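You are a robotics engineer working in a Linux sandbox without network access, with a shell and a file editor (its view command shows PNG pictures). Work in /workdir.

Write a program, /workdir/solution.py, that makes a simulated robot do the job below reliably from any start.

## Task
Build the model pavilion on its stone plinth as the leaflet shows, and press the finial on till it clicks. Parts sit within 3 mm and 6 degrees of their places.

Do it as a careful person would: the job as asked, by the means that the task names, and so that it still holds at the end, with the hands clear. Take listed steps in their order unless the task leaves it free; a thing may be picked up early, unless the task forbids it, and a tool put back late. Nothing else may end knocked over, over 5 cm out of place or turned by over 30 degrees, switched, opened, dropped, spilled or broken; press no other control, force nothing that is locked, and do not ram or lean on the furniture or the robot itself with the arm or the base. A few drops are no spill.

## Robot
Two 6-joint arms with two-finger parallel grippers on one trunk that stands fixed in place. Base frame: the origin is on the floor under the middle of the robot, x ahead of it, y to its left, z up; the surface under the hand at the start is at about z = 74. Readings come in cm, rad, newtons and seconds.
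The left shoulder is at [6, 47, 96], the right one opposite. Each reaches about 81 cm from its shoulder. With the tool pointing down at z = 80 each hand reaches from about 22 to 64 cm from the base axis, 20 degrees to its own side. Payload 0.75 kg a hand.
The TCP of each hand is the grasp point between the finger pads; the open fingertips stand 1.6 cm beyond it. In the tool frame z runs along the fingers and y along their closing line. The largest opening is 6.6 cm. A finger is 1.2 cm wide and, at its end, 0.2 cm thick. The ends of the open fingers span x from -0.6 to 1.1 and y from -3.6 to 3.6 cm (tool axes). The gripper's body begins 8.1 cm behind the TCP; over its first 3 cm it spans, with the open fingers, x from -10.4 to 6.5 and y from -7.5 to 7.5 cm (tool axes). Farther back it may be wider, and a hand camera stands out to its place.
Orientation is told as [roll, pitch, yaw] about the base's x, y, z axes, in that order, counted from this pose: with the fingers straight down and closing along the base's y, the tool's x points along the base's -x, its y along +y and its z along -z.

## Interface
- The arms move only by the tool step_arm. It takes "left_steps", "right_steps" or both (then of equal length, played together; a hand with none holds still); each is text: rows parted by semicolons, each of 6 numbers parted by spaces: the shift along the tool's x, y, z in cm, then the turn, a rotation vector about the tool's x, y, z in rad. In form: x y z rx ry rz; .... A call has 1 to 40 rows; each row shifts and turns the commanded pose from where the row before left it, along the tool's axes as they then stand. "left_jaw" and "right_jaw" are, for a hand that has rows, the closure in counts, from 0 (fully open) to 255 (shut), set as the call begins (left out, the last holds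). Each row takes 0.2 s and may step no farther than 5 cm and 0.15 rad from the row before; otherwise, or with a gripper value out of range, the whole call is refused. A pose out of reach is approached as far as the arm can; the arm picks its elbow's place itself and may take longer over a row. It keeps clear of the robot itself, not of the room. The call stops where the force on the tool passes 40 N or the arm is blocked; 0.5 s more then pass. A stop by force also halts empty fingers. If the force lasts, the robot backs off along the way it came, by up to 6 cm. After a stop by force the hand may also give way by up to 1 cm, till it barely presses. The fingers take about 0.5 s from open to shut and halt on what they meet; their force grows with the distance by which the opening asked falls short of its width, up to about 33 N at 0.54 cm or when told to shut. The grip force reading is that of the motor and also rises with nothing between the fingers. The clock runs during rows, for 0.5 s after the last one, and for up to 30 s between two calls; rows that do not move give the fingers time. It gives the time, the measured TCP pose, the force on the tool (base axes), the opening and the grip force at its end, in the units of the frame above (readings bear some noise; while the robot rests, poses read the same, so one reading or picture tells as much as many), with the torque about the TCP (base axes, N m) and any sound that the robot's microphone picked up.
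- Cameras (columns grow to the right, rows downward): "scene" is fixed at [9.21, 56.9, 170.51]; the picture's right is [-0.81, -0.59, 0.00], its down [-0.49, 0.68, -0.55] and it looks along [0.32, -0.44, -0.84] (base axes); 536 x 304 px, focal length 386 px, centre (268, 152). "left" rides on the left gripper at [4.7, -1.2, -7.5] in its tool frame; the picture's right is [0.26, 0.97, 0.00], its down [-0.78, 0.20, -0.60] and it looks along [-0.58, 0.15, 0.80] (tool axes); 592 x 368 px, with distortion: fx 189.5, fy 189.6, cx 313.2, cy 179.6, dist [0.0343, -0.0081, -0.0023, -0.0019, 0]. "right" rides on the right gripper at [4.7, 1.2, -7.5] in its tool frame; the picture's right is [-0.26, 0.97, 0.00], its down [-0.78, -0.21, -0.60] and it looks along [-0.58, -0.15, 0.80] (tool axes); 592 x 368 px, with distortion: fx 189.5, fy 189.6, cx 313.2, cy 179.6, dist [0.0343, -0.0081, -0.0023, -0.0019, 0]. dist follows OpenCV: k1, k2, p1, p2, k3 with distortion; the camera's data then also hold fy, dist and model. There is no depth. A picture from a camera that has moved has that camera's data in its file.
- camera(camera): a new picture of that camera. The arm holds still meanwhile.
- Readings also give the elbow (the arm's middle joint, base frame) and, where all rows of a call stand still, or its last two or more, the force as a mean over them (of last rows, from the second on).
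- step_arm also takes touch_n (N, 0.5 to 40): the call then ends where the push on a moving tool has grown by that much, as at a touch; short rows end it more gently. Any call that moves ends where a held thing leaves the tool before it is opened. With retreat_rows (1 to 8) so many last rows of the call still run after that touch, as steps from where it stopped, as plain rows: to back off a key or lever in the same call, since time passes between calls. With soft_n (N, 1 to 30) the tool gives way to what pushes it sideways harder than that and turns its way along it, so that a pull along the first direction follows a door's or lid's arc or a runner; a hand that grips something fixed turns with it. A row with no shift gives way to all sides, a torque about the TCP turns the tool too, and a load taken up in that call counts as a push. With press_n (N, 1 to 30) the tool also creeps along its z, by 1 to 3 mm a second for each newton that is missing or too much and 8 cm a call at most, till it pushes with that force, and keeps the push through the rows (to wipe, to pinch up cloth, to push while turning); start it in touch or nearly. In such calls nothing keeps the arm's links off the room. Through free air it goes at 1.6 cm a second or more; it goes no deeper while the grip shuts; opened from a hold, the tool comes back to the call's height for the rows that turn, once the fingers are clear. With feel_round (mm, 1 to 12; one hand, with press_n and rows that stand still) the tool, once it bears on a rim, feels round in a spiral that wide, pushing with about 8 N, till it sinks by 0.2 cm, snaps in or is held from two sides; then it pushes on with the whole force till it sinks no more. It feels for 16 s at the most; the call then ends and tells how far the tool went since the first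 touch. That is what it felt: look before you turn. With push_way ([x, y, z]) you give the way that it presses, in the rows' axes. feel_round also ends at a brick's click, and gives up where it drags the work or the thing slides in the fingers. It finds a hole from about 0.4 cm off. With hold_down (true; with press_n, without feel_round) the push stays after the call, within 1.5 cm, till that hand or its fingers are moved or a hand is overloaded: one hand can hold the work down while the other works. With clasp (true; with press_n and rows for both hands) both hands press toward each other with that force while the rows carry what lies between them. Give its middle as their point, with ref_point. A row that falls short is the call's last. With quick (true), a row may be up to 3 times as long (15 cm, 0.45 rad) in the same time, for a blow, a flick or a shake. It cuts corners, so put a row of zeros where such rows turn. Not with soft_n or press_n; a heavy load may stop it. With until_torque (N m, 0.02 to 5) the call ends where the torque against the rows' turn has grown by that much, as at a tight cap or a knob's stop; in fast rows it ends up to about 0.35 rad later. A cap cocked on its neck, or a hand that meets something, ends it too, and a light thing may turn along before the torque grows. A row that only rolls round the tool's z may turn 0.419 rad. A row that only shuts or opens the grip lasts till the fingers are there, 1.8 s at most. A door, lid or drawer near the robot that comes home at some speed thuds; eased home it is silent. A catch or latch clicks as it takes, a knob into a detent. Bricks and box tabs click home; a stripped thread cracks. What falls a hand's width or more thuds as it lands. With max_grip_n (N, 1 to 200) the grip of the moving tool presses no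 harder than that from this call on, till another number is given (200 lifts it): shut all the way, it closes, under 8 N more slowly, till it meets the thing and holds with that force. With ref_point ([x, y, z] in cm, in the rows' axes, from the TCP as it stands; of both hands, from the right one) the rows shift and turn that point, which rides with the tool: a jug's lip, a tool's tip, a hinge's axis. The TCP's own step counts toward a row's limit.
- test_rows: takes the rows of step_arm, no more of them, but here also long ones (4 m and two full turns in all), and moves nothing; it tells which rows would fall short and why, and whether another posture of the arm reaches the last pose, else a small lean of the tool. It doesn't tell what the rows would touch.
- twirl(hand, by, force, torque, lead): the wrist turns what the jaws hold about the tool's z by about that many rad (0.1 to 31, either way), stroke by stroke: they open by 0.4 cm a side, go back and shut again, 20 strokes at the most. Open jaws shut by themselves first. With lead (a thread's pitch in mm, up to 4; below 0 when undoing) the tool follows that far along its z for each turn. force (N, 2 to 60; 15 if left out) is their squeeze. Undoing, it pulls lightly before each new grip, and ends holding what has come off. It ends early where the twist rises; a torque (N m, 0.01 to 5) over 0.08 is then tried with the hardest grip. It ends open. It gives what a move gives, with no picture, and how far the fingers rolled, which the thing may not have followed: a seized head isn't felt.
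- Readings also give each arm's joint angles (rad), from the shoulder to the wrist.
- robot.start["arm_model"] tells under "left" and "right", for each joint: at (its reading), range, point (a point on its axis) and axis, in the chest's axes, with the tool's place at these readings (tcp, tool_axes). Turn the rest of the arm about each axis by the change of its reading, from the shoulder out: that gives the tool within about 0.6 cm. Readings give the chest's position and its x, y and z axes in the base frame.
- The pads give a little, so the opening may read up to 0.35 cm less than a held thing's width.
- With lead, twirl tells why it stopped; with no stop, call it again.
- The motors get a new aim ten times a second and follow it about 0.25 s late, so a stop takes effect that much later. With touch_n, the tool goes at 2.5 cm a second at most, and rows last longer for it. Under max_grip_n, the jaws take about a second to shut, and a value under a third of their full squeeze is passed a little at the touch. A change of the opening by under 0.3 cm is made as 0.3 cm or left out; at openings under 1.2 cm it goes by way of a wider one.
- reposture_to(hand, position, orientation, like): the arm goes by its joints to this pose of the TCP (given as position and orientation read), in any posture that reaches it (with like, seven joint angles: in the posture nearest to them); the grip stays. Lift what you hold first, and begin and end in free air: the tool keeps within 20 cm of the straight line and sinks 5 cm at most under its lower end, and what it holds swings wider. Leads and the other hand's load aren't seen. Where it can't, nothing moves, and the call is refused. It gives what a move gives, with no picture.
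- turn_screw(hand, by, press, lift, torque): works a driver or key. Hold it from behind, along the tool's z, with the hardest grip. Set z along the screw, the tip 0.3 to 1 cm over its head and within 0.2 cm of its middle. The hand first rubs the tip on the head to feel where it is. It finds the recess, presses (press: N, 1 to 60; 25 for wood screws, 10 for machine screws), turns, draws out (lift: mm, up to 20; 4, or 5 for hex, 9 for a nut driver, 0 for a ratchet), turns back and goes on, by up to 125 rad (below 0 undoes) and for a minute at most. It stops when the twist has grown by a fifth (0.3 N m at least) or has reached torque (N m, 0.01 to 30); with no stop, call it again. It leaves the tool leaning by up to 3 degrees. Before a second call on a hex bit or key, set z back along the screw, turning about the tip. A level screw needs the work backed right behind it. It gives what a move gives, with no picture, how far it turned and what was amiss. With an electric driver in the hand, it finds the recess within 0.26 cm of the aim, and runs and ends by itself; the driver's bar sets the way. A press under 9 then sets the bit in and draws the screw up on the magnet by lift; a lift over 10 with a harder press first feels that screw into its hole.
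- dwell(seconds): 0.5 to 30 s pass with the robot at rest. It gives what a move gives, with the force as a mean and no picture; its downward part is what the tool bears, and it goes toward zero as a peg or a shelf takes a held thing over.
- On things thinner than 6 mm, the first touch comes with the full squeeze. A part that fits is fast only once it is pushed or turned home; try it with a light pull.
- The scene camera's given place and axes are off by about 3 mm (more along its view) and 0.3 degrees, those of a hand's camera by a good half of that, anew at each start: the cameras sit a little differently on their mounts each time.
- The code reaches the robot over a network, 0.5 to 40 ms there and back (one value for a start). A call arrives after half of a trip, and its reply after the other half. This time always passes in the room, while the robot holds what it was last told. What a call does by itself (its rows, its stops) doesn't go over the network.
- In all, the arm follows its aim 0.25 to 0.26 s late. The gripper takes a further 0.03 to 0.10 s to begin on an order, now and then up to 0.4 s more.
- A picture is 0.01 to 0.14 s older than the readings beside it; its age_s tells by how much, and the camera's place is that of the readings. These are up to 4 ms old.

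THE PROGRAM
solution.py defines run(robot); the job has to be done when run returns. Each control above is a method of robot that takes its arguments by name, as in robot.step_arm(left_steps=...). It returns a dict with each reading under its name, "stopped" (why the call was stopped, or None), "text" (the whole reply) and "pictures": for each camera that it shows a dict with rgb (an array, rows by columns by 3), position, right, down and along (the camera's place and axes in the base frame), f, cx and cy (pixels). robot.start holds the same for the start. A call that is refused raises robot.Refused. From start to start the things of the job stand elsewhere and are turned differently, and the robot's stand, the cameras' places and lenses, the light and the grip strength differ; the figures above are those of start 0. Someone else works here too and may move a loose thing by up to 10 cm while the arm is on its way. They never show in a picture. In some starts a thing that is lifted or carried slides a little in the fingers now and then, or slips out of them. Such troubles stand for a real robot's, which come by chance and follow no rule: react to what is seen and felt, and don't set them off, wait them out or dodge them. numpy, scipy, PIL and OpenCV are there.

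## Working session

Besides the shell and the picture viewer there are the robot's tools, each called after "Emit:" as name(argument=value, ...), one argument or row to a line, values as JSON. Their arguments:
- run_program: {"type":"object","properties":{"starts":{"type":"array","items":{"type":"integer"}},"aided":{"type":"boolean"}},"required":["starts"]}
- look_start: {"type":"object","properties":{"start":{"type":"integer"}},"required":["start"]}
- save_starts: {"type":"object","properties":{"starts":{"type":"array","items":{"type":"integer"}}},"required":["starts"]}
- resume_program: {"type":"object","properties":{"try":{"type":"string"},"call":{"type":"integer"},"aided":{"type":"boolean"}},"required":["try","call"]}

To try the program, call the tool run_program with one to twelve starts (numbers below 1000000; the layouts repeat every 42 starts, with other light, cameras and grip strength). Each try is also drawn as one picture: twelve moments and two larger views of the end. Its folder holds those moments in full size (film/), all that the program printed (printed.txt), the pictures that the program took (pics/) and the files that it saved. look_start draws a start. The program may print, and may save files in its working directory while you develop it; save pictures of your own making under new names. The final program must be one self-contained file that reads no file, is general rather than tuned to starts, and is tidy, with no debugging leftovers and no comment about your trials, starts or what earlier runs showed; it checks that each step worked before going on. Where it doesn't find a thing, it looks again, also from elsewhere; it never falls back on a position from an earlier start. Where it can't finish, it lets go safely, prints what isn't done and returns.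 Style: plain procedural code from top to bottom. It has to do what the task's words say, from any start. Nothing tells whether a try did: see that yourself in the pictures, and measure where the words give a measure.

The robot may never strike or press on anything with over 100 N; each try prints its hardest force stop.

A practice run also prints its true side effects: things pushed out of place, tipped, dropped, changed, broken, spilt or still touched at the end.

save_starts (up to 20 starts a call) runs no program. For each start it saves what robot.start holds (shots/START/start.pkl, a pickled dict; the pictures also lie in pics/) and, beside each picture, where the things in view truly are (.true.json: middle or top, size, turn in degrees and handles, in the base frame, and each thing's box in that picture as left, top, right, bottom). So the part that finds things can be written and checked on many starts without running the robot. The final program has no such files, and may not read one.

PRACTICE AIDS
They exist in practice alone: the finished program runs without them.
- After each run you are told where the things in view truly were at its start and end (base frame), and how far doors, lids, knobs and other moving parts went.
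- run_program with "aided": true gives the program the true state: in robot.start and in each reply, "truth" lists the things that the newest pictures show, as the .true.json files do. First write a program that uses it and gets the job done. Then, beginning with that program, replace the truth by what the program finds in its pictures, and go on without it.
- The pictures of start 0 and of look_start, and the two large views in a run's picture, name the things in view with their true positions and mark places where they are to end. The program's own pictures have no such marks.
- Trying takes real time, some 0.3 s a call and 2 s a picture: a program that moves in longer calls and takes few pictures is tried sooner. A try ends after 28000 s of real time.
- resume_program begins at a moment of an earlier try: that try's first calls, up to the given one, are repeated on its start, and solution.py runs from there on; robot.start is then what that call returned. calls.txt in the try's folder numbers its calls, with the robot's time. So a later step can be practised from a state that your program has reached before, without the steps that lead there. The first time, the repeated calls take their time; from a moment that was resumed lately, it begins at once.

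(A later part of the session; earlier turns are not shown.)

```bash
cd /workdir; cat src/50_motion.py
```

```text
# ---------------------------------------------------------------- moving

LOWEST = np.array([-1.9, -1.5, 0.5, -2.85, 0.3, -2.9])
HIGHEST = np.array([1.9, 1.19, 2.9, 2.85, 2.1, 2.9])
EASY_MARGIN = np.array([0.3, 0.3, 0.7, 1.0, 0.4, 0.5])
DRAWN_IN = np.array([0.0, -0.35, 1.75, 0.0, 1.45, 0.0])
USUAL_LAG = np.array([0.005, 0.012, 0.009, 0.0025, 0.0025, 0.006])
STIFFNESS = np.array([43, 265, 227, 78, 37, 10.4]) * 100  # N cm / rad
SCATTER = np.array([0.001, 0.0017, 0.0025, 0.001, 0.0015, 0.001])


class Slipped(Exception):
    """A part has left the fingers."""


def strain(joints, grace=0.0):
    """How near postures are to the joints' limits; infinite where they are beyond them by more than grace."""
    margin = np.minimum(joints - LOWEST, HIGHEST - joints) / EASY_MARGIN
    return np.where(margin.min(-1) < -grace, np.inf, (np.maximum(1 - margin, 0) ** 2).sum(-1))


def other_arm(world, arm):
    return world['arms'][OTHER[arm['hand']]]


def surroundings(world, arm):
    """All that an arm and what it holds may meet."""
    return [ROOM] + without(world['things'], arm['held']) + arm_things(other_arm(world, arm))


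def hand_room(tools, opening, things, far=5.0):
    centres, radii = hand_balls(opening)
    return np.minimum((gaps(carry(tools, centres), things, far + radii) - radii).min(-1), far)


def arm_room(arm, joints, things, far=5.0):
    """The least gap between things and an arm with its load, for a stack of postures."""
    tools = tool_pose(arm, joints)
    forearm = carry(elbow_pose(arm, joints), np.outer([10, 18, 25], Z))
    room = np.minimum(hand_room(tools, arm['width'], things, far), gaps(forearm, things, far + 4).min(-1) - 4)
    if arm['held']:
        room = np.minimum(room, gaps(carry(tools @ arm['grip'], arm['held']['shape']['probes']), things, far).min(-1))
    return room


def take_readings(world, reply):
    """Notes where the arms and the parts in their hands are, and whether such a part is heard to click."""
    for hand, arm in world['arms'].items():
        pose = shift(reply[hand + '_position'] - SHOULDER[hand])
        pose[:3, :3] = Rotation.from_euler('xyz', reply[hand + '_orientation']).as_matrix() * [-1, 1, -1]
        arm.update(joints=backward(pose), width=reply[hand + '_width'], angles=reply[hand + '_joint angles'])
        if arm['held']:
            arm['held']['pose'] = tool_pose(arm) @ arm['grip']
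            if re.search('heard.*(click|snap)', reply['text']):
                arm['held']['clicked'] = True


def lose(world, part):
    """Notes that a part is not where it was thought to be."""
    world['things'] = without(world['things'], part)
    world['lost'] = without(world['lost'], part) + [part]
    if part.get('site') == 'rack':
        del part['site']
    for arm in world['arms'].values():
        if arm['held'] is part:
            arm['held'] = None
            raise Slipped


def play(world, arm, poses, still=0, opening=None):
    """Sends an arm's command through poses, told relative to its shoulder; tells whether all rows ran."""
    hand, poses = arm['hand'], list(poses) or [arm['command']]
    poses += poses[-1:] * still
    jaw = {} if opening is None else {hand + '_jaw': int(np.clip(255 * (1 - opening / WIDE_OPEN), 0, 255))}
    for first in range(0, len(poses), 40):
        rows, before = [], dict(arm)
        for pose in poses[first:first + 40]:
            step = difference(inverse(arm['command']) @ pose, np.eye(4))
            step /= max(1, length(step[:3]) / 4.9, length(step[3:]) / 0.148)
            row = np.r_[step[:3].round(2), step[3:].round(3)]
            arm['command'] = arm['command'] @ nudged(np.eye(4), row)
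            rows.append(' '.join(f'{value:.3f}' for value in row))
        reply = world['robot'].step_arm(**{hand + '_steps': '; '.join(rows)}, **jaw)
        take_readings(world, reply)
        halted = reply['stopped'] or 'approached as far as' in reply['text']
        if halted:
            arm['command'], arm['sag'] = forward(arm['joints']), usual_sag(arm['joints'])
        for holder in world['arms'].values():
            if holder['held'] and holder['width'] < 0.15:
                lose(world, holder['held'])
        if halted:
            return False
        learn_friction(arm, before)
    return True


def learn_friction(arm, before):
    """Learns from a move how far the command must lead each joint: by sag, and by lag either way to move it."""
    step = difference(arm['command'], before['command'])
    upset = 4 * (length(step[3:]) > 0.004) + 0.5 * length(step[:3]) + 10 * length(step[3:])
    doubt = arm['doubt'] + SCATTER[:, None, None] ** 2 * np.diag([upset, 0.02 * upset])
    lead, moved = backward(arm['command']) - arm['joints'] - arm['sag'], arm['joints'] - before['joints']
    sure = np.delete(np.not_equal(arm['angles'], before['angles']), 2) & (np.abs(moved) > 0.7 * SCATTER)
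    way = np.where(sure, np.sign(moved), np.sign(lead) * (np.abs(lead) > arm['lag']))
    rows = np.c_[np.abs(way), way]
    spread = np.einsum('jab,jb->ja', doubt, rows)
    gain = spread / ((spread * rows).sum(1) + SCATTER ** 2)[:, None]
    surprise = lead + way * (SCATTER * ~sure - arm['lag'])
    arm.update(sag=arm['sag'] + gain[:, 0] * surprise, doubt=doubt - gain[:, :, None] * spread[:, None],
               lag=np.clip(arm['lag'] + gain[:, 1] * surprise, 0.5 * USUAL_LAG, 1.8 * USUAL_LAG))


def friction_of(arm):
    """What has been learnt of an arm's joints, to be put back after moves that would teach it wrongly."""
    return {name: arm[name] for name in ('sag', 'lag', 'doubt')}


def usual_sag(joints):
    """How far the command has to lead the joints to bear the arm's weight."""
    return np.array([0, -0.009 * (np.sin(joints[1] + ELBOW_OFFSET) + np.sin(joints[1] + joints[2])), -0.005, 0, 0, 0])


def anchor(world, arm):
    """Tells the robot the commanded pose outright, since rows only add to it."""
    pose = shift(SHOULDER[arm['hand']]) @ arm['command']
    orientation = Rotation.from_matrix(pose[:3, :3] * [-1, 1, -1]).as_euler('xyz')
    try:
        take_readings(world, world['robot'].reposture_to(hand=arm['hand'], position=pose[:3, 3].tolist(),
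                                                         orientation=orientation.tolist(), like=arm['angles']))
    except world['robot'].Refused:
        pass


def path_through(postures, ease=True):
    """Postures along straight lines between these, spaced so that each makes one row."""
    fine = np.vstack([np.linspace(a, b, 30) for a, b in zip(postures, postures[1:])])
    tools = forward(fine)
    turns = Rotation.from_matrix(tools[:, :3, :3])
    effort = np.max([length(np.diff(tools[:, :3, 3], axis=0)) / 4, (turns[1:] * turns[:-1].inv()).magnitude() / 0.135,
                     np.abs(np.diff(fine, axis=0)).max(1) / 0.16], 0)
    done = np.r_[0, np.cumsum(effort + 1e-9)]
    count = int(done[-1]) + 1 + 3 * ease
    paces = np.minimum(np.minimum(np.arange(count), np.arange(count)[::-1]) + 1, 3 if ease else 1)
    marks = done[-1] * np.cumsum(paces) / paces.sum()
    return np.stack([np.interp(marks, done, joint) for joint in fine.T], 1)


def retreats(arm, joints):
    """Postures ever farther out of the way: first higher up, then drawn in."""
    raised = joints_for(arm, shift(np.outer([4, 9, 15], Z)) @ tool_pose(arm, joints))
    drawn = joints + np.outer([0.12, 0.25, 0.4, 0.65, 1], (DRAWN_IN - joints) * [0, 1, 1, 0, 0, 0])
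    easy = (strain(raised) < strain(joints) + 1) & (np.abs(raised - joints).max(1) < 1)
    return np.vstack([joints, np.where(easy[:, None], raised, drawn[:3]), drawn[3:]])


def route(arm, goal, things):
    """The best way to a posture, as far out of the way as needed, and by how much it lacks room."""
    ends = np.array([arm['joints'], goal])
    end_room, end_places = arm_room(arm, ends, things, 3), tool_pose(arm, ends)[:, :3, 3]
    leaving, arriving, best = retreats(arm, ends[0]), retreats(arm, goal), (None, np.inf)
    for first, last in sorted(itertools.product(range(len(leaving)), repeat=2), key=length):
        postures = [ends[0], leaving[first], arriving[last], goal]
        path = path_through(postures)
        away = length(tool_pose(arm, path)[:, None, :3, 3] - end_places)
        wanted = np.minimum(3, (end_room - 0.3 + 0.15 * away).min(1))
        lack = (wanted - arm_room(arm, path, things, 3)).max()
        if lack < best[1]:
            best = postures, lack
        if lack <= 0:
            break
    return best


def travel(world, arm, goal, opening=None):
    """Moves an arm by its joints to a posture; the other arm makes way if it has to."""
    other = other_arm(world, arm)
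    postures, lack = route(arm, goal, surroundings(world, arm))
    crowded = arm_room(arm, path_through(postures), arm_things(other)).min() < 2
    if (lack > 0 or crowded) and not other['held'] and not other['fixed']:
        arm['fixed'] = True
        park(world, other)
        arm['fixed'] = False
        postures, lack = route(arm, goal, surroundings(world, arm))
    if lack > 2:
        return False
    anchor(world, arm)
    arm['drift'] = np.eye(4)
    lag = np.clip((goal - path_through(postures)[-3]) / 0.01, -1, 1) * arm['lag']
    commands = [backward(arm['command'])] + [joints + usual_sag(joints) + lag for joints in postures[1:]]
    friction = friction_of(arm)
    if not play(world, arm, forward(path_through(commands)), 2, opening):
        return False
    arm.update(friction, sag=usual_sag(goal) + 0.7 * (goal - arm['joints']))
    return True


def glide(world, arm, goal, tolerance=0.5, opening=None):
    """Moves a tool along a straight line to a pose, and corrects it; tells whether it got there."""
    for _ in range(6):
        here = tool_pose(arm)
        step = difference(goal, here)
        count = int(max(length(step[:3]) / 0.6, length(step[3:]) / 0.05)) + 1
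        path = joints_for(arm, np.array([nudged(here, step * (k + 1) / count) for k in range(count)]))
        lead = arm['sag'] + np.clip((path[-1] - arm['joints']) / 0.002, -1, 1) * arm['lag']
        if not play(world, arm, forward(path + lead), 1, opening):
            return False
        miss = length(difference(goal, tool_pose(arm)) * [1, 1, 1, 5, 5, 5])
        if miss < tolerance or length((forward(arm['joints'] + arm['sag']) - forward(arm['joints']))[:3, 3]) > 3.5:
            break
    return miss < tolerance + 0.2


def joint_effects(arm, frame):
    """For each joint: the step that a frame riding on the tool makes as it turns."""
    here, *moved = tool_pose(arm, arm['joints'] + 1e-4 * np.eye(7, 6, -1)) @ frame
    return np.array([difference(pose, here) for pose in moved]) / 1e-4


def poise(world, arm, frame, step, weights):
    """Moves a frame by a small step with the wrist alone, and leaves the other joints slack, ready to go down."""
    effects = joint_effects(arm, frame)[3:] @ weights
    turns = np.r_[0, 0, 0, np.linalg.solve(effects @ effects.T + 4 * np.eye(3), effects @ (step @ weights))]
    ways = np.clip(turns / 0.003, -1, 1) + [0, 0.6, 0.2, 0, 0, 0]
    return play(world, arm, [forward(arm['joints'] + turns + arm['sag'] + ways * arm['lag'])])


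def creep(world, arm, frame, step, weights):
    """Moves a frame by a small step, as nearly as a mere shift of the command can.

    A turn of the command scatters far more than a shift. So the shift is chosen whose outcome,
    with each joint's friction and scatter, comes nearest to the step by these weights.
    """
    draws = world['random'].normal(size=(10, 1, 6)) * 1.3 * SCATTER
    best, effects = arm['command'], joint_effects(arm, frame)
    for reach in 0.5, 0.2, 0.07:
        commands = shift(world['random'].uniform(-reach, reach, (600, 3))) @ best
        leads = backward(commands) - arm['joints'] - arm['sag'] + np.r_[draws, -draws]
        misses = ((leads - np.clip(leads, -arm['lag'], arm['lag'])) @ effects - step) @ weights
        best = commands[(length(misses.mean(0)) ** 2 + 0.2 * misses[..., :2].var(0).sum(1)).argmin()]
    return play(world, arm, [best])


def ease_off(world, arm, friction, rows=1):
    """Takes the load off an arm that may have touched something, and puts back what was known of its friction."""
    arm.update(friction)
    slack = arm['joints'] + arm['sag']
    play(world, arm, forward(np.linspace(backward(arm['command']), slack, rows + 1)[1:]))


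def shove(world, arm, frame, shifts, forces):
    """Moves a frame riding on the tool through these shifts from where it is, bearing on with these forces."""
    friction, effects = friction_of(arm), joint_effects(arm, frame)
    turns = shifts @ inverse(effects)[:3]
    leads = turns + np.clip(turns / 0.002, -1, 1) * arm['lag'] + forces @ effects[:, :3].T / STIFFNESS
    play(world, arm, forward(arm['joints'] + arm['sag'] + leads), 1)
    ease_off(world, arm, friction)


def bear_on(world, arm, frame, way, distance):
    """Forces a frame riding on the tool one way, ever harder, till it has gone that far, strays or a held part clicks."""
    friction, start = friction_of(arm), tool_pose(arm) @ frame
    force, gone, trim = 4, 0.0, np.zeros(6)
    while force < 38 and gone < distance and 'clicked' not in (arm['held'] or ()):
        astray, effects = difference(shift(gone * way) @ start, tool_pose(arm) @ frame), joint_effects(arm, frame)
        turns = astray @ inverse(effects)
        trim += 0.5 * turns
        lead = friction['sag'] + turns + trim + force * effects[:, :3] @ way / STIFFNESS
        if length(astray[:3]) > 0.8 or not play(world, arm, [forward(arm['joints'] + lead)], 1):
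            break
        before, gone = gone, (tool_pose(arm) @ frame - start)[:3, 3] @ way
        note('  press', force, gone, astray * [10, 10, 10, 1000, 1000, 1000])
        force += 3 * (gone - before < 0.25)
    ease_off(world, arm, friction, 5)


def park(world, arm):
    if np.abs(arm['joints'] - DRAWN_IN).max() > 0.1:
        travel(world, arm, DRAWN_IN)


def view_from(world, arm, joints):
    """What is known of a hand camera's view before its picture is taken."""
    view = dict(arm['lens'], pose=tool_pose(arm, joints) @ camera_mount(arm['hand'], arm['errors']))
    return dict(view, hand=arm['hand'], joints=joints, blind=silhouette(view, arm_things(arm, joints)[:2]),
                blockers=arm_things(other_arm(world, arm)))


def look(world, arm):
    picture = world['robot'].camera(camera=arm['hand'])['pictures'][arm['hand']]
    return view_from(world, arm, arm['joints']) | colours_in(picture)


def vantages(world, arm, target, near, far, things):
    """Postures, clear of things, from which a hand's camera sees target at a distance between near and far."""
    draw = world['random'].uniform([-2, 0, -2.2, -0.5, -0.6, near], [2, 1.6, 2.2, 0.5, -0.35, far], (1200, 6))
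    heading, tilt, twist, across, down, distance = draw.T
    toward = target - SHOULDER[arm['hand']]
    tools = spin(Z, np.arctan2(toward[1], toward[0]) + heading) @ spin(Y, np.pi - tilt) @ spin(Z, twist)
    rays = unit(np.c_[across, down, np.ones(len(draw))]) * distance[:, None]
    tools[:, :3, 3] = target - carry(tools @ CAMERA_MOUNT[arm['hand']], rays[:, None])[:, 0]
    joints = joints_for(arm, tools[(tools @ CAMERA_MOUNT[arm['hand']])[:, 2, 3] - target[2] > 0.35 * distance])
    joints = joints[strain(joints) < 1.2]
    return joints[arm_room(arm, joints, things, 3) > 2.5]
```

```bash
cd /workdir; cat src/40_vision.py
```

```text
# ---------------------------------------------------------------- pictures

def project(view, points):
    """Pixel places of points, and whether they lie in the picture."""
    local = (points - view['pose'][:3, 3]) @ view['pose'][:3, :3]
    depth = np.maximum(local[..., 2], 0.2)
    x, y = local[..., 0] / depth, local[..., 1] / depth
    k1, k2, p1, p2 = view['distortion'][:4]
    spread = np.minimum(x * x + y * y, 4.0)
    gain = 1 + k1 * spread + k2 * spread ** 2
    near_x, near_y = np.clip(x, -2, 2), np.clip(y, -2, 2)
    bent = np.stack([x * gain + 2 * p1 * near_x * near_y + p2 * (spread + 2 * near_x ** 2),
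                     y * gain + 2 * p2 * near_x * near_y + p1 * (spread + 2 * near_y ** 2)], -1)
    pixels = bent * view['focal'] + view['centre']
    return pixels, (local[..., 2] > 1) & ((pixels > 2) & (pixels < view['size'] - 3)).all(-1)


def sample(image, pixels):
    """The image, from 0 to 1, at a two-dimensional array of pixel places."""
    values = cv2.remap(image, pixels.astype(np.float32), None, cv2.INTER_LINEAR, borderMode=cv2.BORDER_REPLICATE)
    return values / np.float32(np.iinfo(image.dtype).max)


def lens(picture):
    return {'focal': np.array([picture['f'], picture.get('fy', picture['f'])]),
            'centre': np.array([picture['cx'], picture['cy']]) - 0.5,
            'distortion': np.array(picture.get('dist', np.zeros(5))),
            'size': np.array(picture['rgb'].shape[1::-1])}


def silhouette(view, things):
    """The pixels that these things cover, and a little more."""
    mask = np.zeros(view['size'][::-1], np.uint8)
    for thing in things:
        for body in thing['shape']['solids']:
            points = carry(thing['pose'], body['points'])
            if ((points - view['pose'][:3, 3]) @ view['pose'][:3, 2]).max() > 1:
                cv2.fillConvexPoly(mask, cv2.convexHull(project(view, points)[0].round().astype(np.int32)), 255)
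    return cv2.dilate(mask, np.ones((7, 7), np.uint8))


def colours_in(picture):
    """A picture in linear light, with a map for each colour of how much each pixel has it."""
    light = (picture['rgb'].astype(np.float32) / 255) ** 2.2
    red, green, blue = np.moveaxis(np.log(cv2.GaussianBlur(light, (0, 0), 0.6) + 0.002), -1, 0)
    warm, golden = red - green, green - blue
    wood = (warm > 0.45) & (warm < 1.1) & (np.abs(golden - warm) < 0.3)
    level, cast = np.median([green[wood], (golden - warm)[wood]], 1) if wood.sum() > 2000 else (np.log(0.1), 0)
    bright = green - level
    maps = [ramp(warm - 0.5 * golden, 0.65, 1.15),
            ramp(-warm, 0.1, 0.6) * ramp(golden, -0.15, 0.1),
            ramp(golden - 0.5 * warm, 0.7, 1.15) * ramp(warm, -0.15, 0.05),
            ramp(-warm, -0.5, -0.3) * ramp(warm, -0.45, -0.25) * ramp(-golden, -1.0, -0.75) * ramp(bright, -0.3, 0.5),
            ramp(warm, 0.2, 0.35) * ramp(-warm, -1.2, -0.9) * ramp(warm - golden, -0.8, -0.5) * ramp(bright, 0.1, 0.7),
            ramp(golden - warm - cast, 0.15, 0.85) * ramp(warm, -0.15, 0.0)]
    return {'light': np.uint16(light * 65535), 'maps': np.uint8(np.array(maps) * 255)}


def in_sight(view, points):
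    """Pixel places of points, and whether they lie in the picture and clear of the hand's own fingers."""
    pixels, shown = project(view, points)
    column, row = np.moveaxis(np.clip(pixels, 0, view['size'] - 1).astype(int), -1, 0)
    return pixels, shown & (view['blind'][row, column] == 0)


def first_hits(eye, points, things):
    """For rays from eye to points: how far along they first meet a thing (1 at the point), and its colour."""
    reach, colour = np.full(len(points), np.inf), np.full(len(points), -1)
    ways = unit(points - eye)
    for thing in things:
        middle = middle_of(thing) - eye
        near = np.flatnonzero(middle @ middle - np.maximum(ways @ middle, 0) ** 2 < thing['shape']['radius'] ** 2)
        if len(near) == 0:
            continue
        start = (eye - thing['pose'][:3, 3]) @ thing['pose'][:3, :3]
        rays = (points[near] - eye) @ thing['pose'][:3, :3]
        for body in thing['shape']['solids']:
            slope = rays @ body['faces'][:, :3].T + 1e-12
            crossing = -(body['faces'][:, :3] @ start + body['faces'][:, 3]) / slope
            enter = np.where(slope < 0, crossing, 0).max(1)
            hit = (enter < np.where(slope > 0, crossing, np.inf).min(1)) & (enter < reach[near])
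            reach[near[hit]] = enter[hit]
            colour[near[hit]] = COLOURS.index(body['colour'])
    return reach, colour


def outline(view, thing, scene):
    """The samples of a thing's edges that this view should show, with their outward normals in the picture."""
    edges, pose, eye = thing['shape']['edges'], thing['pose'], view['pose'][:3, 3]
    points = carry(pose, edges[:, :3])
    along, face_a, face_b = (edges[:, k:k + 3] @ pose[:3, :3].T for k in (3, 6, 9))
    sort, colour = edges[:, 12].astype(int), edges[:, 13].astype(int)
    toward, distance = unit(eye - points), length(eye - points)
    front_a, front_b = dot(toward, face_a), dot(toward, face_b)
    border = (sort != RIM) & (front_a * front_b < 0)
    glossy = (sort == CREASE) & (np.maximum(front_a, front_b) < 0.3)
    pixels, shown = in_sight(view, points)
    shown &= border | ((sort == RIM) & (front_a > 0.25)) | ((sort == CREASE) & (np.minimum(front_a, front_b) > 0.2))
    keep = np.flatnonzero(shown)
    zoom = np.maximum(7 / distance[keep], 1)
    scale = zoom * distance[keep] / view['focal'][0]
    outward = np.where((sort == RIM)[:, None], face_b, face_a + face_b)[keep]
    across = unit(np.cross(along[keep], toward[keep]))
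    step = across * np.where(dot(across, outward) < 0, -scale, scale)[:, None]
    reach, met = first_hits(eye, np.vstack([points[keep] + k * step for k in (-1, 0.3, 2.5)]), scene + view['blockers'])
    gap = (reach - 1).reshape(3, -1) * distance[keep]
    own, _, beyond = met.reshape(3, -1)
    free = (gap.min(0) > -0.5 - 8 * scale) & (gap[1] > -0.05 - 1.5 * scale) & (own == colour[keep])
    run = unit(project(view, points[keep] + 0.01 * along[keep])[0] - pixels[keep])
    normals = np.c_[run[:, 1], -run[:, 0]]
    normals *= np.sign(dot(project(view, points[keep] + step)[0] - pixels[keep], normals))[:, None]
    found = {'points': points[keep], 'pixels': pixels[keep], 'normals': normals, 'zoom': zoom, 'colour': colour[keep],
             'rim': sort[keep] == RIM, 'border': border[keep] & (beyond != colour[keep]),
             'faint': border[keep] & (beyond == colour[keep]) & (gap[2] > 0.3),
             'rough': (edges[keep, 14] + 0.1 * glossy[keep]) / scale, 'index': keep}
    return {name: values[free] for name, values in found.items()}


def match_edges(view, edges, span):
    """Looks up to span pixels to both sides of each edge sample; gives the offsets and which are sound."""
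    count = len(edges['pixels'])
    if count == 0 or span == 0:
        return np.zeros(count), edges['border'] | edges['rim'] | edges['faint']
    steps = np.arange(-span - 4, span + 4.01, 0.5)
    places = edges['pixels'][:, None] + edges['normals'][:, None] * np.outer(edges['zoom'], steps)[..., None]
    sideways = (edges['normals'][:, ::-1] * [0.8, -0.8])[:, None]
    light = sum(sample(view['light'], places + k * sideways) for k in (-1, 0, 1)) / 3
    member = np.stack([sample(colour_map, places) for colour_map in view['maps']])[edges['colour'], np.arange(count)]
    shade = np.log(light.sum(2) + 0.01)
    member, shade = cv2.blur(member, (3, 1)), cv2.blur(shade, (3, 1))
    inner, outer = np.roll(member, 3, 1), np.roll(member, -3, 1)
    darker = np.roll(shade, 3, 1) - np.roll(shade, -3, 1)
    crease = 2 * np.minimum(np.abs(darker), 0.45) * np.minimum(inner, outer) * (edges['faint'][:, None] | (span <= 3))
    score = np.where(edges['border'][:, None], inner - outer,
                     np.where(edges['rim'][:, None], np.tanh(1.5 * darker) * (0.5 + inner / 2), crease))
    score = score * (np.abs(steps) <= span + 0.5) * (sample(view['blind'], places) < 0.5)
    best = (score - 0.2 * np.abs(steps) / span).argmax(1)
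    rows = np.arange(count)
    contrast = light[rows, np.maximum(best - 4, 0)] - light[rows, np.minimum(best + 4, len(steps) - 1)]
    slope = ((np.roll(light, 1, 1) - np.roll(light, -1, 1)) * contrast[:, None]).sum(2)
    shiny = edges['border'] & (edges['colour'] == COLOURS.index('gold'))
    slope[shiny] = -np.gradient(member, axis=1)[shiny]
    slope = cv2.GaussianBlur(slope, (5, 1), 1.0)
    peak = np.where(np.abs(np.arange(len(steps)) - best[:, None]) <= 3, slope, -np.inf).argmax(1)
    peak = np.clip(peak, 1, len(steps) - 2)
    before, top, after = slope[rows, peak - 1], slope[rows, peak], slope[rows, peak + 1]
    offsets = steps[peak] + 0.25 * np.clip((before - after) / np.minimum(before - 2 * top + after, -1e-12), -2, 2)
    return offsets, (score[rows, best] > 0.3) & (top >= np.maximum(before, after))


def leverage(view, edges, origin):
    """By how many pixels each edge sample moves outward with a step of its thing about origin, and of the view."""
    points = edges['points']
    moved = project(view, points + 0.001 * np.eye(3)[:, None])[0] - edges['pixels']
    pull = (dot(moved, edges['normals']) / edges['zoom']).T / 0.001
    return np.c_[pull, np.cross(points - origin, pull), -pull, np.cross(view['pose'][:3, 3] - points, pull)]


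def evidence(edges, rows, weight):
    """The normal matrix of these rows, less what a common shift or swelling of the edges would explain."""
    common = np.c_[0.1 * edges['normals'], 0.3 * edges['border'], 0.3 * edges['rim']]
    shared = (common.T * weight) @ rows
    return (rows.T * weight) @ rows - shared.T @ np.linalg.solve((common.T * weight) @ common + np.eye(4), shared)


def slack_at(slack, offset):
    """The same slack, told for a point that lies at offset."""
    return np.r_[slack[:3] + np.cross(slack[3:].T, offset).T, slack[3:]]


def freedom(thing, groups, point):
    """How the step of a thing about point follows from the steps of all groups, in units of their slack."""
    return np.hstack([slack_at(slack, point - members[0]['pose'][:3, 3]) if among(thing, members) else 0 * slack
                      for members, slack in groups])


def members_of(groups):
    return list({id(thing): thing for members, _ in groups for thing in members}.values())


def fit(views, groups, scene, spans, view_slack, start=0.0):
    """Moves rigid groups of things, and the views, till the things' edges lie on those in the pictures.

    A group is (things, slack): slack is a 6 x 6 matrix whose columns are the steps by which the group
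    may be off, about the origin of its first thing. view_slack tells the same of each camera as six figures.
    The search begins at the steps in start. Gives the steps taken, in units of their slack, and their
    information matrix; a span of 0 only foretells it.
    """
    things = members_of(groups)
    groups = groups + [([view], np.diag(row)) for view, row in zip(views, np.broadcast_to(view_slack, (len(views), 6)))]
    first = [mover['pose'] for mover in things + views]
    freedoms = [freedom(mover, groups, pose[:3, 3]) for mover, pose in zip(things + views, first)]

    def move(steps):
        for mover, pose, free in zip(things + views, first, freedoms):
            mover['pose'] = nudged(pose, free @ steps)
        return steps

    total = move(np.zeros(6 * len(groups)) + start)
    for span in spans:
        blocks = []
        for (v, view), (t, thing) in itertools.product(enumerate(views, len(things)), enumerate(things)):
            edges = outline(view, thing, scene)
            offsets, sound = match_edges(view, edges, span)
            if sound.any():
                free = np.r_[freedoms[t], freedoms[v]]
                index = np.flatnonzero(free.any(0))
                blocks.append((edges, np.c_[leverage(view, edges, thing['pose'][:3, 3]) @ free[:, index], offsets],
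                               sound / ((0.15 + 0.15 * (span or 2)) ** 2 + edges['rough'] ** 2), np.r_[index, -1]))
        step = np.zeros(len(total))
        for softness in (6, 3, 2, 1.5, 1.5) if span else (1,):
            normal = np.zeros((len(total) + 1,) * 2)
            for edges, rows, weight, index in blocks:
                miss = rows @ np.r_[step, -1][index]
                normal[np.ix_(index, index)] += evidence(edges, rows, weight / (1 + weight * (miss / softness) ** 2) ** 2)
            step = np.linalg.solve(normal[:-1, :-1] + np.eye(len(total)), normal[:-1, -1] - total)
        total = move(total + step)
    return total.reshape(-1, 6), normal[:-1, :-1]


def tally(views, things, scene):
    """How many samples of these things' borders and rims the views show where they should be, and of how many."""
    good = count = 0
    for view, thing in itertools.product(views, things):
        edges = outline(view, thing, scene)
        offsets, sound = match_edges(view, edges, 3)
        telling = (edges['border'] + edges['rim'] + 0.3 * edges['faint']) / (1 + 5 * (edges['colour'] == COLOURS.index('tan')))
        good += telling @ (sound & (np.abs(offsets) < 1 + edges['rough']))
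        count += telling.sum()
    return good, count


def agreement(views, thing, scene, least=12):
    """The share of a thing's outline, of least samples or more, that the views show where it should be."""
    good, count = tally(views, [thing], scene)
    return good / max(count, least)
```

```bash
cd /workdir; cat src/60_search.py
```

```text
# ---------------------------------------------------------------- finding things

CELL = 0.5
WORKTOP = np.array([[14, -72, TABLE_Z + 0.25], [92, 68, TABLE_Z + 8]])
ERROR_SPREAD = np.repeat([0.03, 0.03, 0.17, 0.003, 0.5, 0.01], 3)
VIEW_SLACK = np.repeat([0.08, 0.003], 3)
ON_TABLE = np.diag([1, 1, 0, 0, 0, 0.15])
TUMBLED = np.diag([0.7, 0.7, 0.7, 0.2, 0.2, 0.2])
YAWS = spin(Z, np.radians(np.arange(0, 360, 7.5)))
SHOWS_TOO = {'red': ('railing', 'column', 'lantern', 'large roof', 'small roof'),
             'green': ('beam', 'large roof', 'small roof'), 'yellow': ('large roof', 'small roof', 'finial'),
             'stone': ('plinth', 'table', 'lantern'), 'gold': ('beam', 'large roof', 'small roof')}


def colour_volume(views, bounds, masked=(), known=()):
    """For a grid of points: how much of each colour the views show there, beside masked things and before known ones."""
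    axes = [np.arange(low, high, CELL) for low, high in bounds.T]
    total = np.zeros((len(views[0]['maps']), *map(len, axes)), np.float32)
    weights = np.full_like(total[0], 0.8 if known else 0.1)
    for view in views:
        view = dict(view, blind=view['blind'] | silhouette(view, masked))
        shadowed = dict(view, blind=silhouette(view, known))
        for level, z in enumerate(axes[2]):
            sheet = np.stack(np.meshgrid(*axes[:2], z, indexing='ij'), -1)[:, :, 0]
            pixels, shown = in_sight(view, sheet)
            if known:
                doubtful = shown & ~in_sight(shadowed, sheet)[1]
                shown[doubtful] = first_hits(view['pose'][:3, 3], sheet[doubtful], known)[0] > 1
            weight = shown * 1500 / ((sheet - view['pose'][:3, 3]) ** 2 + 100).sum(-1)
            total[..., level] += np.stack([sample(colour_map, pixels) for colour_map in view['maps']]) * weight
            weights[..., level] += weight
    return {'values': total / weights, 'low': bounds[0]}


def stands_clear(kind, pose, known, overlap):
    """Whether no more of a thing than the share overlap lies within known things."""
    room = gaps(carry(pose, np.vstack([SHAPES[kind]['middle'], SHAPES[kind]['probes']])), known)
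    return room[0] > 0.7 - overlap and (room < 0).mean() < overlap


def main_colour(kind):
    return [body['colour'] for body in SHAPES[kind]['solids'] if body['colour'] != 'tan'][-1]


def depth_in(kind, points):
    """How far points lie within the part of a kind that has its main colour."""
    return -np.min([body_gaps(body, points) for body in SHAPES[kind]['solids'] if body['colour'] == main_colour(kind)], 0)


def colour_marks(kind, rest):
    """The points that should and should not have a kind's main colour when it lies on the table in this pose."""
    corners = carry(rest, SHAPES[kind]['points'])
    cloud = np.random.default_rng(0).uniform(corners.min(0), np.minimum(corners.max(0), TABLE_Z + 7), (2000, 3))
    within = cloud[depth_in(kind, carry(inverse(rest), cloud)) > 0.1][:80]
    if kind == 'leaflet':
        return carry(inverse(rest), within), np.array([[x, 2 if abs(x) > 22 else -3, 0.3] for x in np.arange(-27, 28, 1.5)])
    footprint = ConvexHull((corners[:, None, :2] + circle(1.1, 8)).reshape(-1, 2))
    border = footprint.points[np.r_[footprint.vertices, footprint.vertices[0]]]
    way = np.r_[0, np.cumsum(length(np.diff(border, axis=0)))]
    beside = np.stack([np.interp(np.linspace(0, way[-1], 36), way, axis) for axis in border.T], 1)
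    return carry(inverse(rest), within), carry(inverse(rest), at_height(beside, within[:, 2].mean()))


def likeliest(volume, kind, seeds, trials):
    """Poses, the best first, that match the colours: each trial, a pose with its marks, is tried at each seed cell."""
    values = volume['values'][COLOURS.index(main_colour(kind))]
    strides = np.array(values.strides) // values.itemsize

    def colour_at(pose, points):
        offsets = (carry(pose, points) / CELL).round().astype(int) @ strides
        return values.take((seeds @ strides)[:, None] + offsets, mode='clip').mean(1)

    scores = np.array([colour_at(pose, within) - 0.8 * colour_at(pose, beside) for pose, within, beside in trials])
    which, score = scores.argmax(0), scores.max(0)
    while score.max(initial=0) > 0.1:
        best = score.argmax()
        yield shift(volume['low'] + seeds[best] * CELL) @ trials[which[best]][0]
        score[length(seeds - seeds[best]) * CELL < (0.8 if seeds[:, 2].any() else 2)] = 0


def proposals(volume, kind, turns, known, count):
    """The poses on the table, clear of known things, in which a kind best matches the colours."""
    side = int(SHAPES[kind]['radius']) + 1
    from_above = volume['values'][COLOURS.index(main_colour(kind)), :, :, :8].max(2)
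    seeds = np.argwhere(cv2.blur(from_above, (side, side))[..., None] > 0.08)
    trials = []
    for rest in rests(kind, turns):
        marks = colour_marks(kind, rest)
        trials += [(shift(-volume['low'] * Z) @ yaw @ rest, *marks) for yaw in YAWS if kind != 'leaflet' or yaw[0, 1] > 0.7]
    poses = likeliest(volume, kind, seeds[(seeds % (3 if kind == 'leaflet' else 1) == 0).all(1)], trials)
    return list(itertools.islice((pose for pose in poses if stands_clear(kind, pose, known, 0.1)), count))


def tumbled_proposals(volume, kind, known, count):
    """The poses, at any height and turned any way, in which a kind best matches the colours."""
    middle, radius = SHAPES[kind]['middle'], SHAPES[kind]['radius']
    cloud = middle + np.random.default_rng(0).uniform(-1, 1, (40000, 3)) * (radius + 1)
    depth = depth_in(kind, cloud)
    marks = cloud[depth > 0.1][:70], cloud[np.abs(depth + 0.8) < 0.2][:70]
    blurred = uniform_filter(volume['values'][COLOURS.index(main_colour(kind))] ** 2, 3 + 2 * int(radius / 3))
    seeds = np.transpose(np.unravel_index(blurred.argsort(None)[-500:], blurred.shape))
    turns = random_turns(5000, np.random.default_rng(0)) @ shift(-middle)
    poses = likeliest(volume, kind, seeds, [(turn, *marks) for turn in turns])
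    return list(itertools.islice((pose for pose in poses if stands_clear(kind, pose, known + [ROOM], 0.55)), count))


def nearest_views(views, thing, count=4):
    def worth(view):
        shown = in_sight(view, carry(thing['pose'], thing['shape']['probes']))[1].mean()
        return shown / length(middle_of(thing) - view['pose'][:3, 3])
    return [dict(view) for view in sorted(views, key=worth, reverse=True)[:count]]


def look_alikes(kind, pose):
    """The poses in which a kind looks nearly as it does in this one, and lies as low."""
    poses = pose @ LOOK_ALIKES.get(kind, [UPRIGHT])
    lowest = carry(poses, SHAPES[kind]['points'])[..., 2].min(1)
    return shift(np.outer(lowest[0] - lowest, Z)) @ poses


def blocked_view(views, thing, known):
    """How much of a thing's colour the views show where its openings should be."""
    kind, pose = thing['kind'], thing['pose']
    points, sides = carry(pose, OPENINGS[kind][:, 0]), OPENINGS[kind][:, 1] @ pose[:3, :3].T
    total, weights = 0.5e-6, 1e-6
    for view in views:
        eye = view['pose'][:3, 3]
        pixels, shown = in_sight(view, points)
        shown &= first_hits(eye, points, known + view['blockers'])[0] > 1
        shown &= np.isinf(first_hits(eye, points - 0.2 * pose[:3, 2], [thing] * (kind == 'beam'))[0])
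        weight = shown * (np.maximum(dot(eye - points, sides), 0) / length(eye - points) ** 2) ** 2
        total += sample(view['maps'][COLOURS.index(main_colour(kind))], pixels[None])[0] @ weight
        weights += weight.sum()
    return total / weights


def fitted(views, kind, pose, known, slack):
    """A thing fitted from this pose, the share of it that agrees with the views, and its merit among look-alikes."""
    thing = make_thing(kind, pose)
    near = nearest_views(views, thing)
    fit(near, [([thing], slack)], known + [thing], (7, 5, 3, 2), VIEW_SLACK)
    good, count = tally(near, [thing], known + [thing])
    share, merit = good / max(count, 12), 2 * good - count
    if kind in OPENINGS:
        merit = 0.5 * share + 0.25 * (pose[2, 2] + 0.18) ** 2 - blocked_view(views, thing, known)
    return thing, share, merit


def best_match(views, kind, poses, known, astray):
    """Fits a kind from each of these poses; gives the thing that agrees best with the views, and how well.

    A thing that has gone astray may lie any way up, and on other things.
    """
    best = None, 0.0
    for pose in poses:
        if astray:
            pose = fitted(views, kind, pose, known, TUMBLED)[0]['pose']
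        alikes = look_alikes(kind, pose) if astray or kind in ('plinth', 'beam', 'finial') else [pose]
        thing, share, _ = max((fitted(views, kind, alike, known, TUMBLED if astray else ON_TABLE) for alike in alikes),
                              key=lambda trial: trial[2])
        if share > best[1] and stands_clear(kind, thing['pose'], known + [ROOM] * astray, 0.55 if astray else 0.1):
            best = thing, share
        if best[1] > (0.75 if astray else 0.6):
            break
    return best


def calibrate(world, views, things, slack, view_slack):
    """Fits the errors of both arms, so that their readings tell where the views were truly taken."""
    _, information = fit(views, [([thing], slack) for thing in things], world['things'], (4, 3, 2), view_slack)
    count = 6 * len(things)
    scale = np.tile(view_slack, len(views))
    prior = np.r_[np.ones(count), np.full(len(scale), 1e-3)]
    doubt = inverse(information + np.diag(prior))
    view_doubt = 4 * doubt[count:, count:] * np.outer(scale, scale) + np.diag(np.tile(VIEW_SLACK / 4, len(views)) ** 2)
    weight = np.linalg.cholesky(inverse(view_doubt)).T

    def view_steps(scaled):
        errors = dict(zip(HANDS, scaled.reshape(2, -1) * ERROR_SPREAD))
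        return np.concatenate([difference(camera_pose(view['hand'], errors[view['hand']], view['joints']), view['pose'])
                               for view in views])

    start = np.concatenate([world['arms'][hand]['errors'] / ERROR_SPREAD for hand in HANDS])
    best = least_squares(lambda scaled: np.r_[scaled, weight @ view_steps(scaled)], start, method='lm', ftol=1e-4).x
    for hand, scaled in zip(HANDS, best.reshape(2, -1)):
        world['arms'][hand]['errors'] = scaled * ERROR_SPREAD
    steps = view_steps(best)
    for view, step in zip(views, steps.reshape(-1, 6)):
        view['pose'] = nudged(view['pose'], step)
    following = doubt[:count, count:] @ np.linalg.solve(doubt[count:, count:], steps / scale)
    for thing, step in zip(things, following.reshape(-1, 6)):
        thing['pose'] = nudged(thing['pose'], slack @ step)


def plinth_in(view, guess):
    """The plinth as one view shows it, whatever is amiss with the view's pose, and how well it agrees."""
    best = None, 0.0
    if in_sight(view, carry(guess, SHAPES['plinth']['probes']))[1].mean() < 0.5:
        return best
    for pose in proposals(colour_volume([view], around(guess[:3, 3], 22, 2.6)), 'plinth', [UPRIGHT], [], 3) + [guess]:
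        plinth = make_thing('plinth', max(pose @ LOOK_ALIKES['plinth'], key=lambda each: each[:3, 0] @ guess[:3, 0]))
        fit([view], [([plinth], np.diag([2, 2, 2, 0.06, 0.06, 0.15]))], [plinth], (16, 12, 9, 6, 4, 3, 2), np.zeros(6))
        share = agreement([view], plinth, [plinth], least=200)
        if share > best[1]:
            best = plinth, share
        if share > 0.8:
            break
    return best


def around(place, reach, height):
    """The bounds of the space over the table near a place."""
    return np.c_[np.clip([place[:2] - reach, place[:2] + reach], *WORKTOP[:, :2]), WORKTOP[0, 2] + [0, height]]


def overview(world, offset):
    """Views from high up over the whole table."""
    views = []
    for hand, arm in world['arms'].items():
        if arm['held']:
            continue
        for heading, reach, tilt, twist in ((-0.1, 38, 0, -1.4), (0.4, 43, 0, -0.9), (0.8, 48, 0.05, -0.8),
                                            (0.55, 50, 0.1, 0.4), (0.75, 36, -0.1, 0.8)):
            joints = backward(spin(Z, -SIDE[hand] * (heading + offset)) @ shift([reach, 0, 9])
                              @ spin(Y, np.pi - tilt) @ spin(Z, -SIDE[hand] * twist))
            if travel(world, arm, joints, WIDE_OPEN):
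                views.append(look(world, arm))
    return views


def views_around(world, arm, target, count, near, far):
    """Views of a place from postures that differ as much as may be."""
    postures = vantages(world, arm, target, near, far, [ROOM] + world['things'])
    chosen = [arm['joints']]
    for _ in range(min(count, len(postures))):
        apart = length((postures[:, None] - chosen) * [4, 2, 1.5, 1, 1, 0.6]).min(1)
        chosen.append(postures[apart.argmax()])
    return [look(world, arm) for joints in sorted(chosen[1:], key=lambda joints: joints[5])
            if travel(world, arm, joints, WIDE_OPEN)]


def calibrate_on_plinth(world, views):
    """Finds the plinth and calibrates both arms on views of it, which are added to views."""
    volume = colour_volume(views, WORKTOP)
    world['things'] = [make_thing('unseen', np.eye(4))]
    world['things'] += [make_thing('leaflet', pose) for pose in proposals(volume, 'leaflet', [UPRIGHT], [], 1)]
    for pose in proposals(volume, 'plinth', [UPRIGHT], [], 4):
        plinth, share = max((plinth_in(view, guess) for view in nearest_views(views, make_thing('plinth', pose), 2)
                             for guess in pose @ LOOK_ALIKES['plinth']), key=lambda sighting: sighting[1])
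        if share > 0.7:
            break
    else:
        return None
    plinth['pose'] = shift([*plinth['pose'][:2, 3], TABLE_Z]) @ spin(Z, yaw_of(plinth['pose']))
    for hand in HANDS[::-1]:
        park(world, world['arms'][OTHER[hand]])
        views += views_around(world, world['arms'][hand], middle_of(plinth), 5, 22, 34)
    sound = []
    for view in views:
        seen, share = plinth_in(view, plinth['pose'])
        if share > 0.72:
            view['pose'] = plinth['pose'] @ inverse(seen['pose']) @ view['pose']
            sound.append(view)
    if min(sum(view['hand'] == hand for view in sound) for hand in HANDS) < 4:
        return None
    world['things'] = [plinth]
    for _ in range(2):
        calibrate(world, sound, [plinth], 2 * ON_TABLE, 10 * VIEW_SLACK)
    for view in views:
        view['pose'] = camera_pose(view['hand'], world['arms'][view['hand']]['errors'], view['joints'])
    return plinth if min(agreement([view], plinth, [plinth]) for view in sound) > 0.5 else None


def survey(world, offset):
    """Calibrates the arms and finds the things on the table; tells whether the calibration is sound."""
    for arm in world['arms'].values():
        arm['errors'] = np.zeros(len(ERROR_SPREAD))
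    views = overview(world, offset)
    plinth = world['plinth'] = calibrate_on_plinth(world, views)
    if plinth is None:
        return False
    plinth.update(site='plinth', place=UPRIGHT)
    volume = colour_volume(views, WORKTOP)
    things, world['lost'] = world['things'], []
    for kind in ('leaflet', 'rackful', 'large roof', 'small roof', 'lantern', 'table', *['beam'] * 4, 'finial'):
        if kind == 'finial':
            volume = colour_volume(views, WORKTOP, things)
        poses = proposals(volume, kind, RESTING[kind][:2 if kind == 'finial' else 1], things, 4)
        thing, share = best_match(views, kind, poses, things, False)
        if share < (0.01 if kind == 'leaflet' else 0.3):
            if kind in ('leaflet', 'rackful'):
                return False
            world['lost'].append(make_thing(kind, poses[0] if poses else plinth['pose']))
        elif kind == 'rackful':
            things += [dict(make_thing(name, thing['pose'] @ place), site='rack', place=place)
                       for name, place in [('rack', UPRIGHT)] + IN_RACK]
        else:
            things.append(thing)
    calibrate(world, views, [thing for thing in things if thing['kind'] not in ('leaflet', 'rack')],
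              0.3 * ON_TABLE, 3 * VIEW_SLACK)
    world['front'] = min(carry(thing['pose'], thing['shape']['points'])[:, 0].min() for thing in things)
    return True


def find_in(views, lost, known, reach):
    """The thing within reach of where a lost one was last that is most like it, and how well it agrees."""
    kind, last = lost['kind'], middle_of(lost)
    masked = [thing for thing in known if thing['kind'] in ('leaflet', *SHOWS_TOO[main_colour(kind)])]
    volume = colour_volume(views, around(last, reach, max(10, last[2] - TABLE_Z + 3) if reach < 20 else 8), masked, known)
    poses = [lost['pose']] + proposals(volume, kind, RESTING[kind], known, 3)
    if kind == 'plinth':
        return best_match(views, kind, poses, known, False)
    return best_match(views, kind, poses + tumbled_proposals(volume, kind, known, 6), known, True)


def close_views(world, place, near, far):
    """Views of a place by each hand that is free."""
    return [view for arm in world['arms'].values() if not arm['held']
            for view in views_around(world, arm, place, 3, near, far)]


def seek(world, lost):
    """Looks for a lost thing, first near where it was last and then all over the table; tells whether it is found."""
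    known = world['things']
    views = close_views(world, (middle_of(lost) + TABLE_Z * Z) * [1, 1, 0.5], 22, 32)
    thing, share = find_in(views, lost, known, 18) if views else (None, 0)
    if share < 0.5:
        views += overview(world, world['random'].uniform(-0.1, 0.15))
        thing, share = find_in(views, lost, known, 200)
    if thing:
        world['things'] = known + [thing]
        views += close_views(world, middle_of(thing), 14, 21)
        thing, share = find_in(nearest_views(views, thing, 8), thing, known, 12)
    world['things'] = known
    if share < 0.42:
        return False
    lost['pose'] = thing['pose']
    world['lost'], world['things'] = without(world['lost'], lost), known + [lost]
    return True
```

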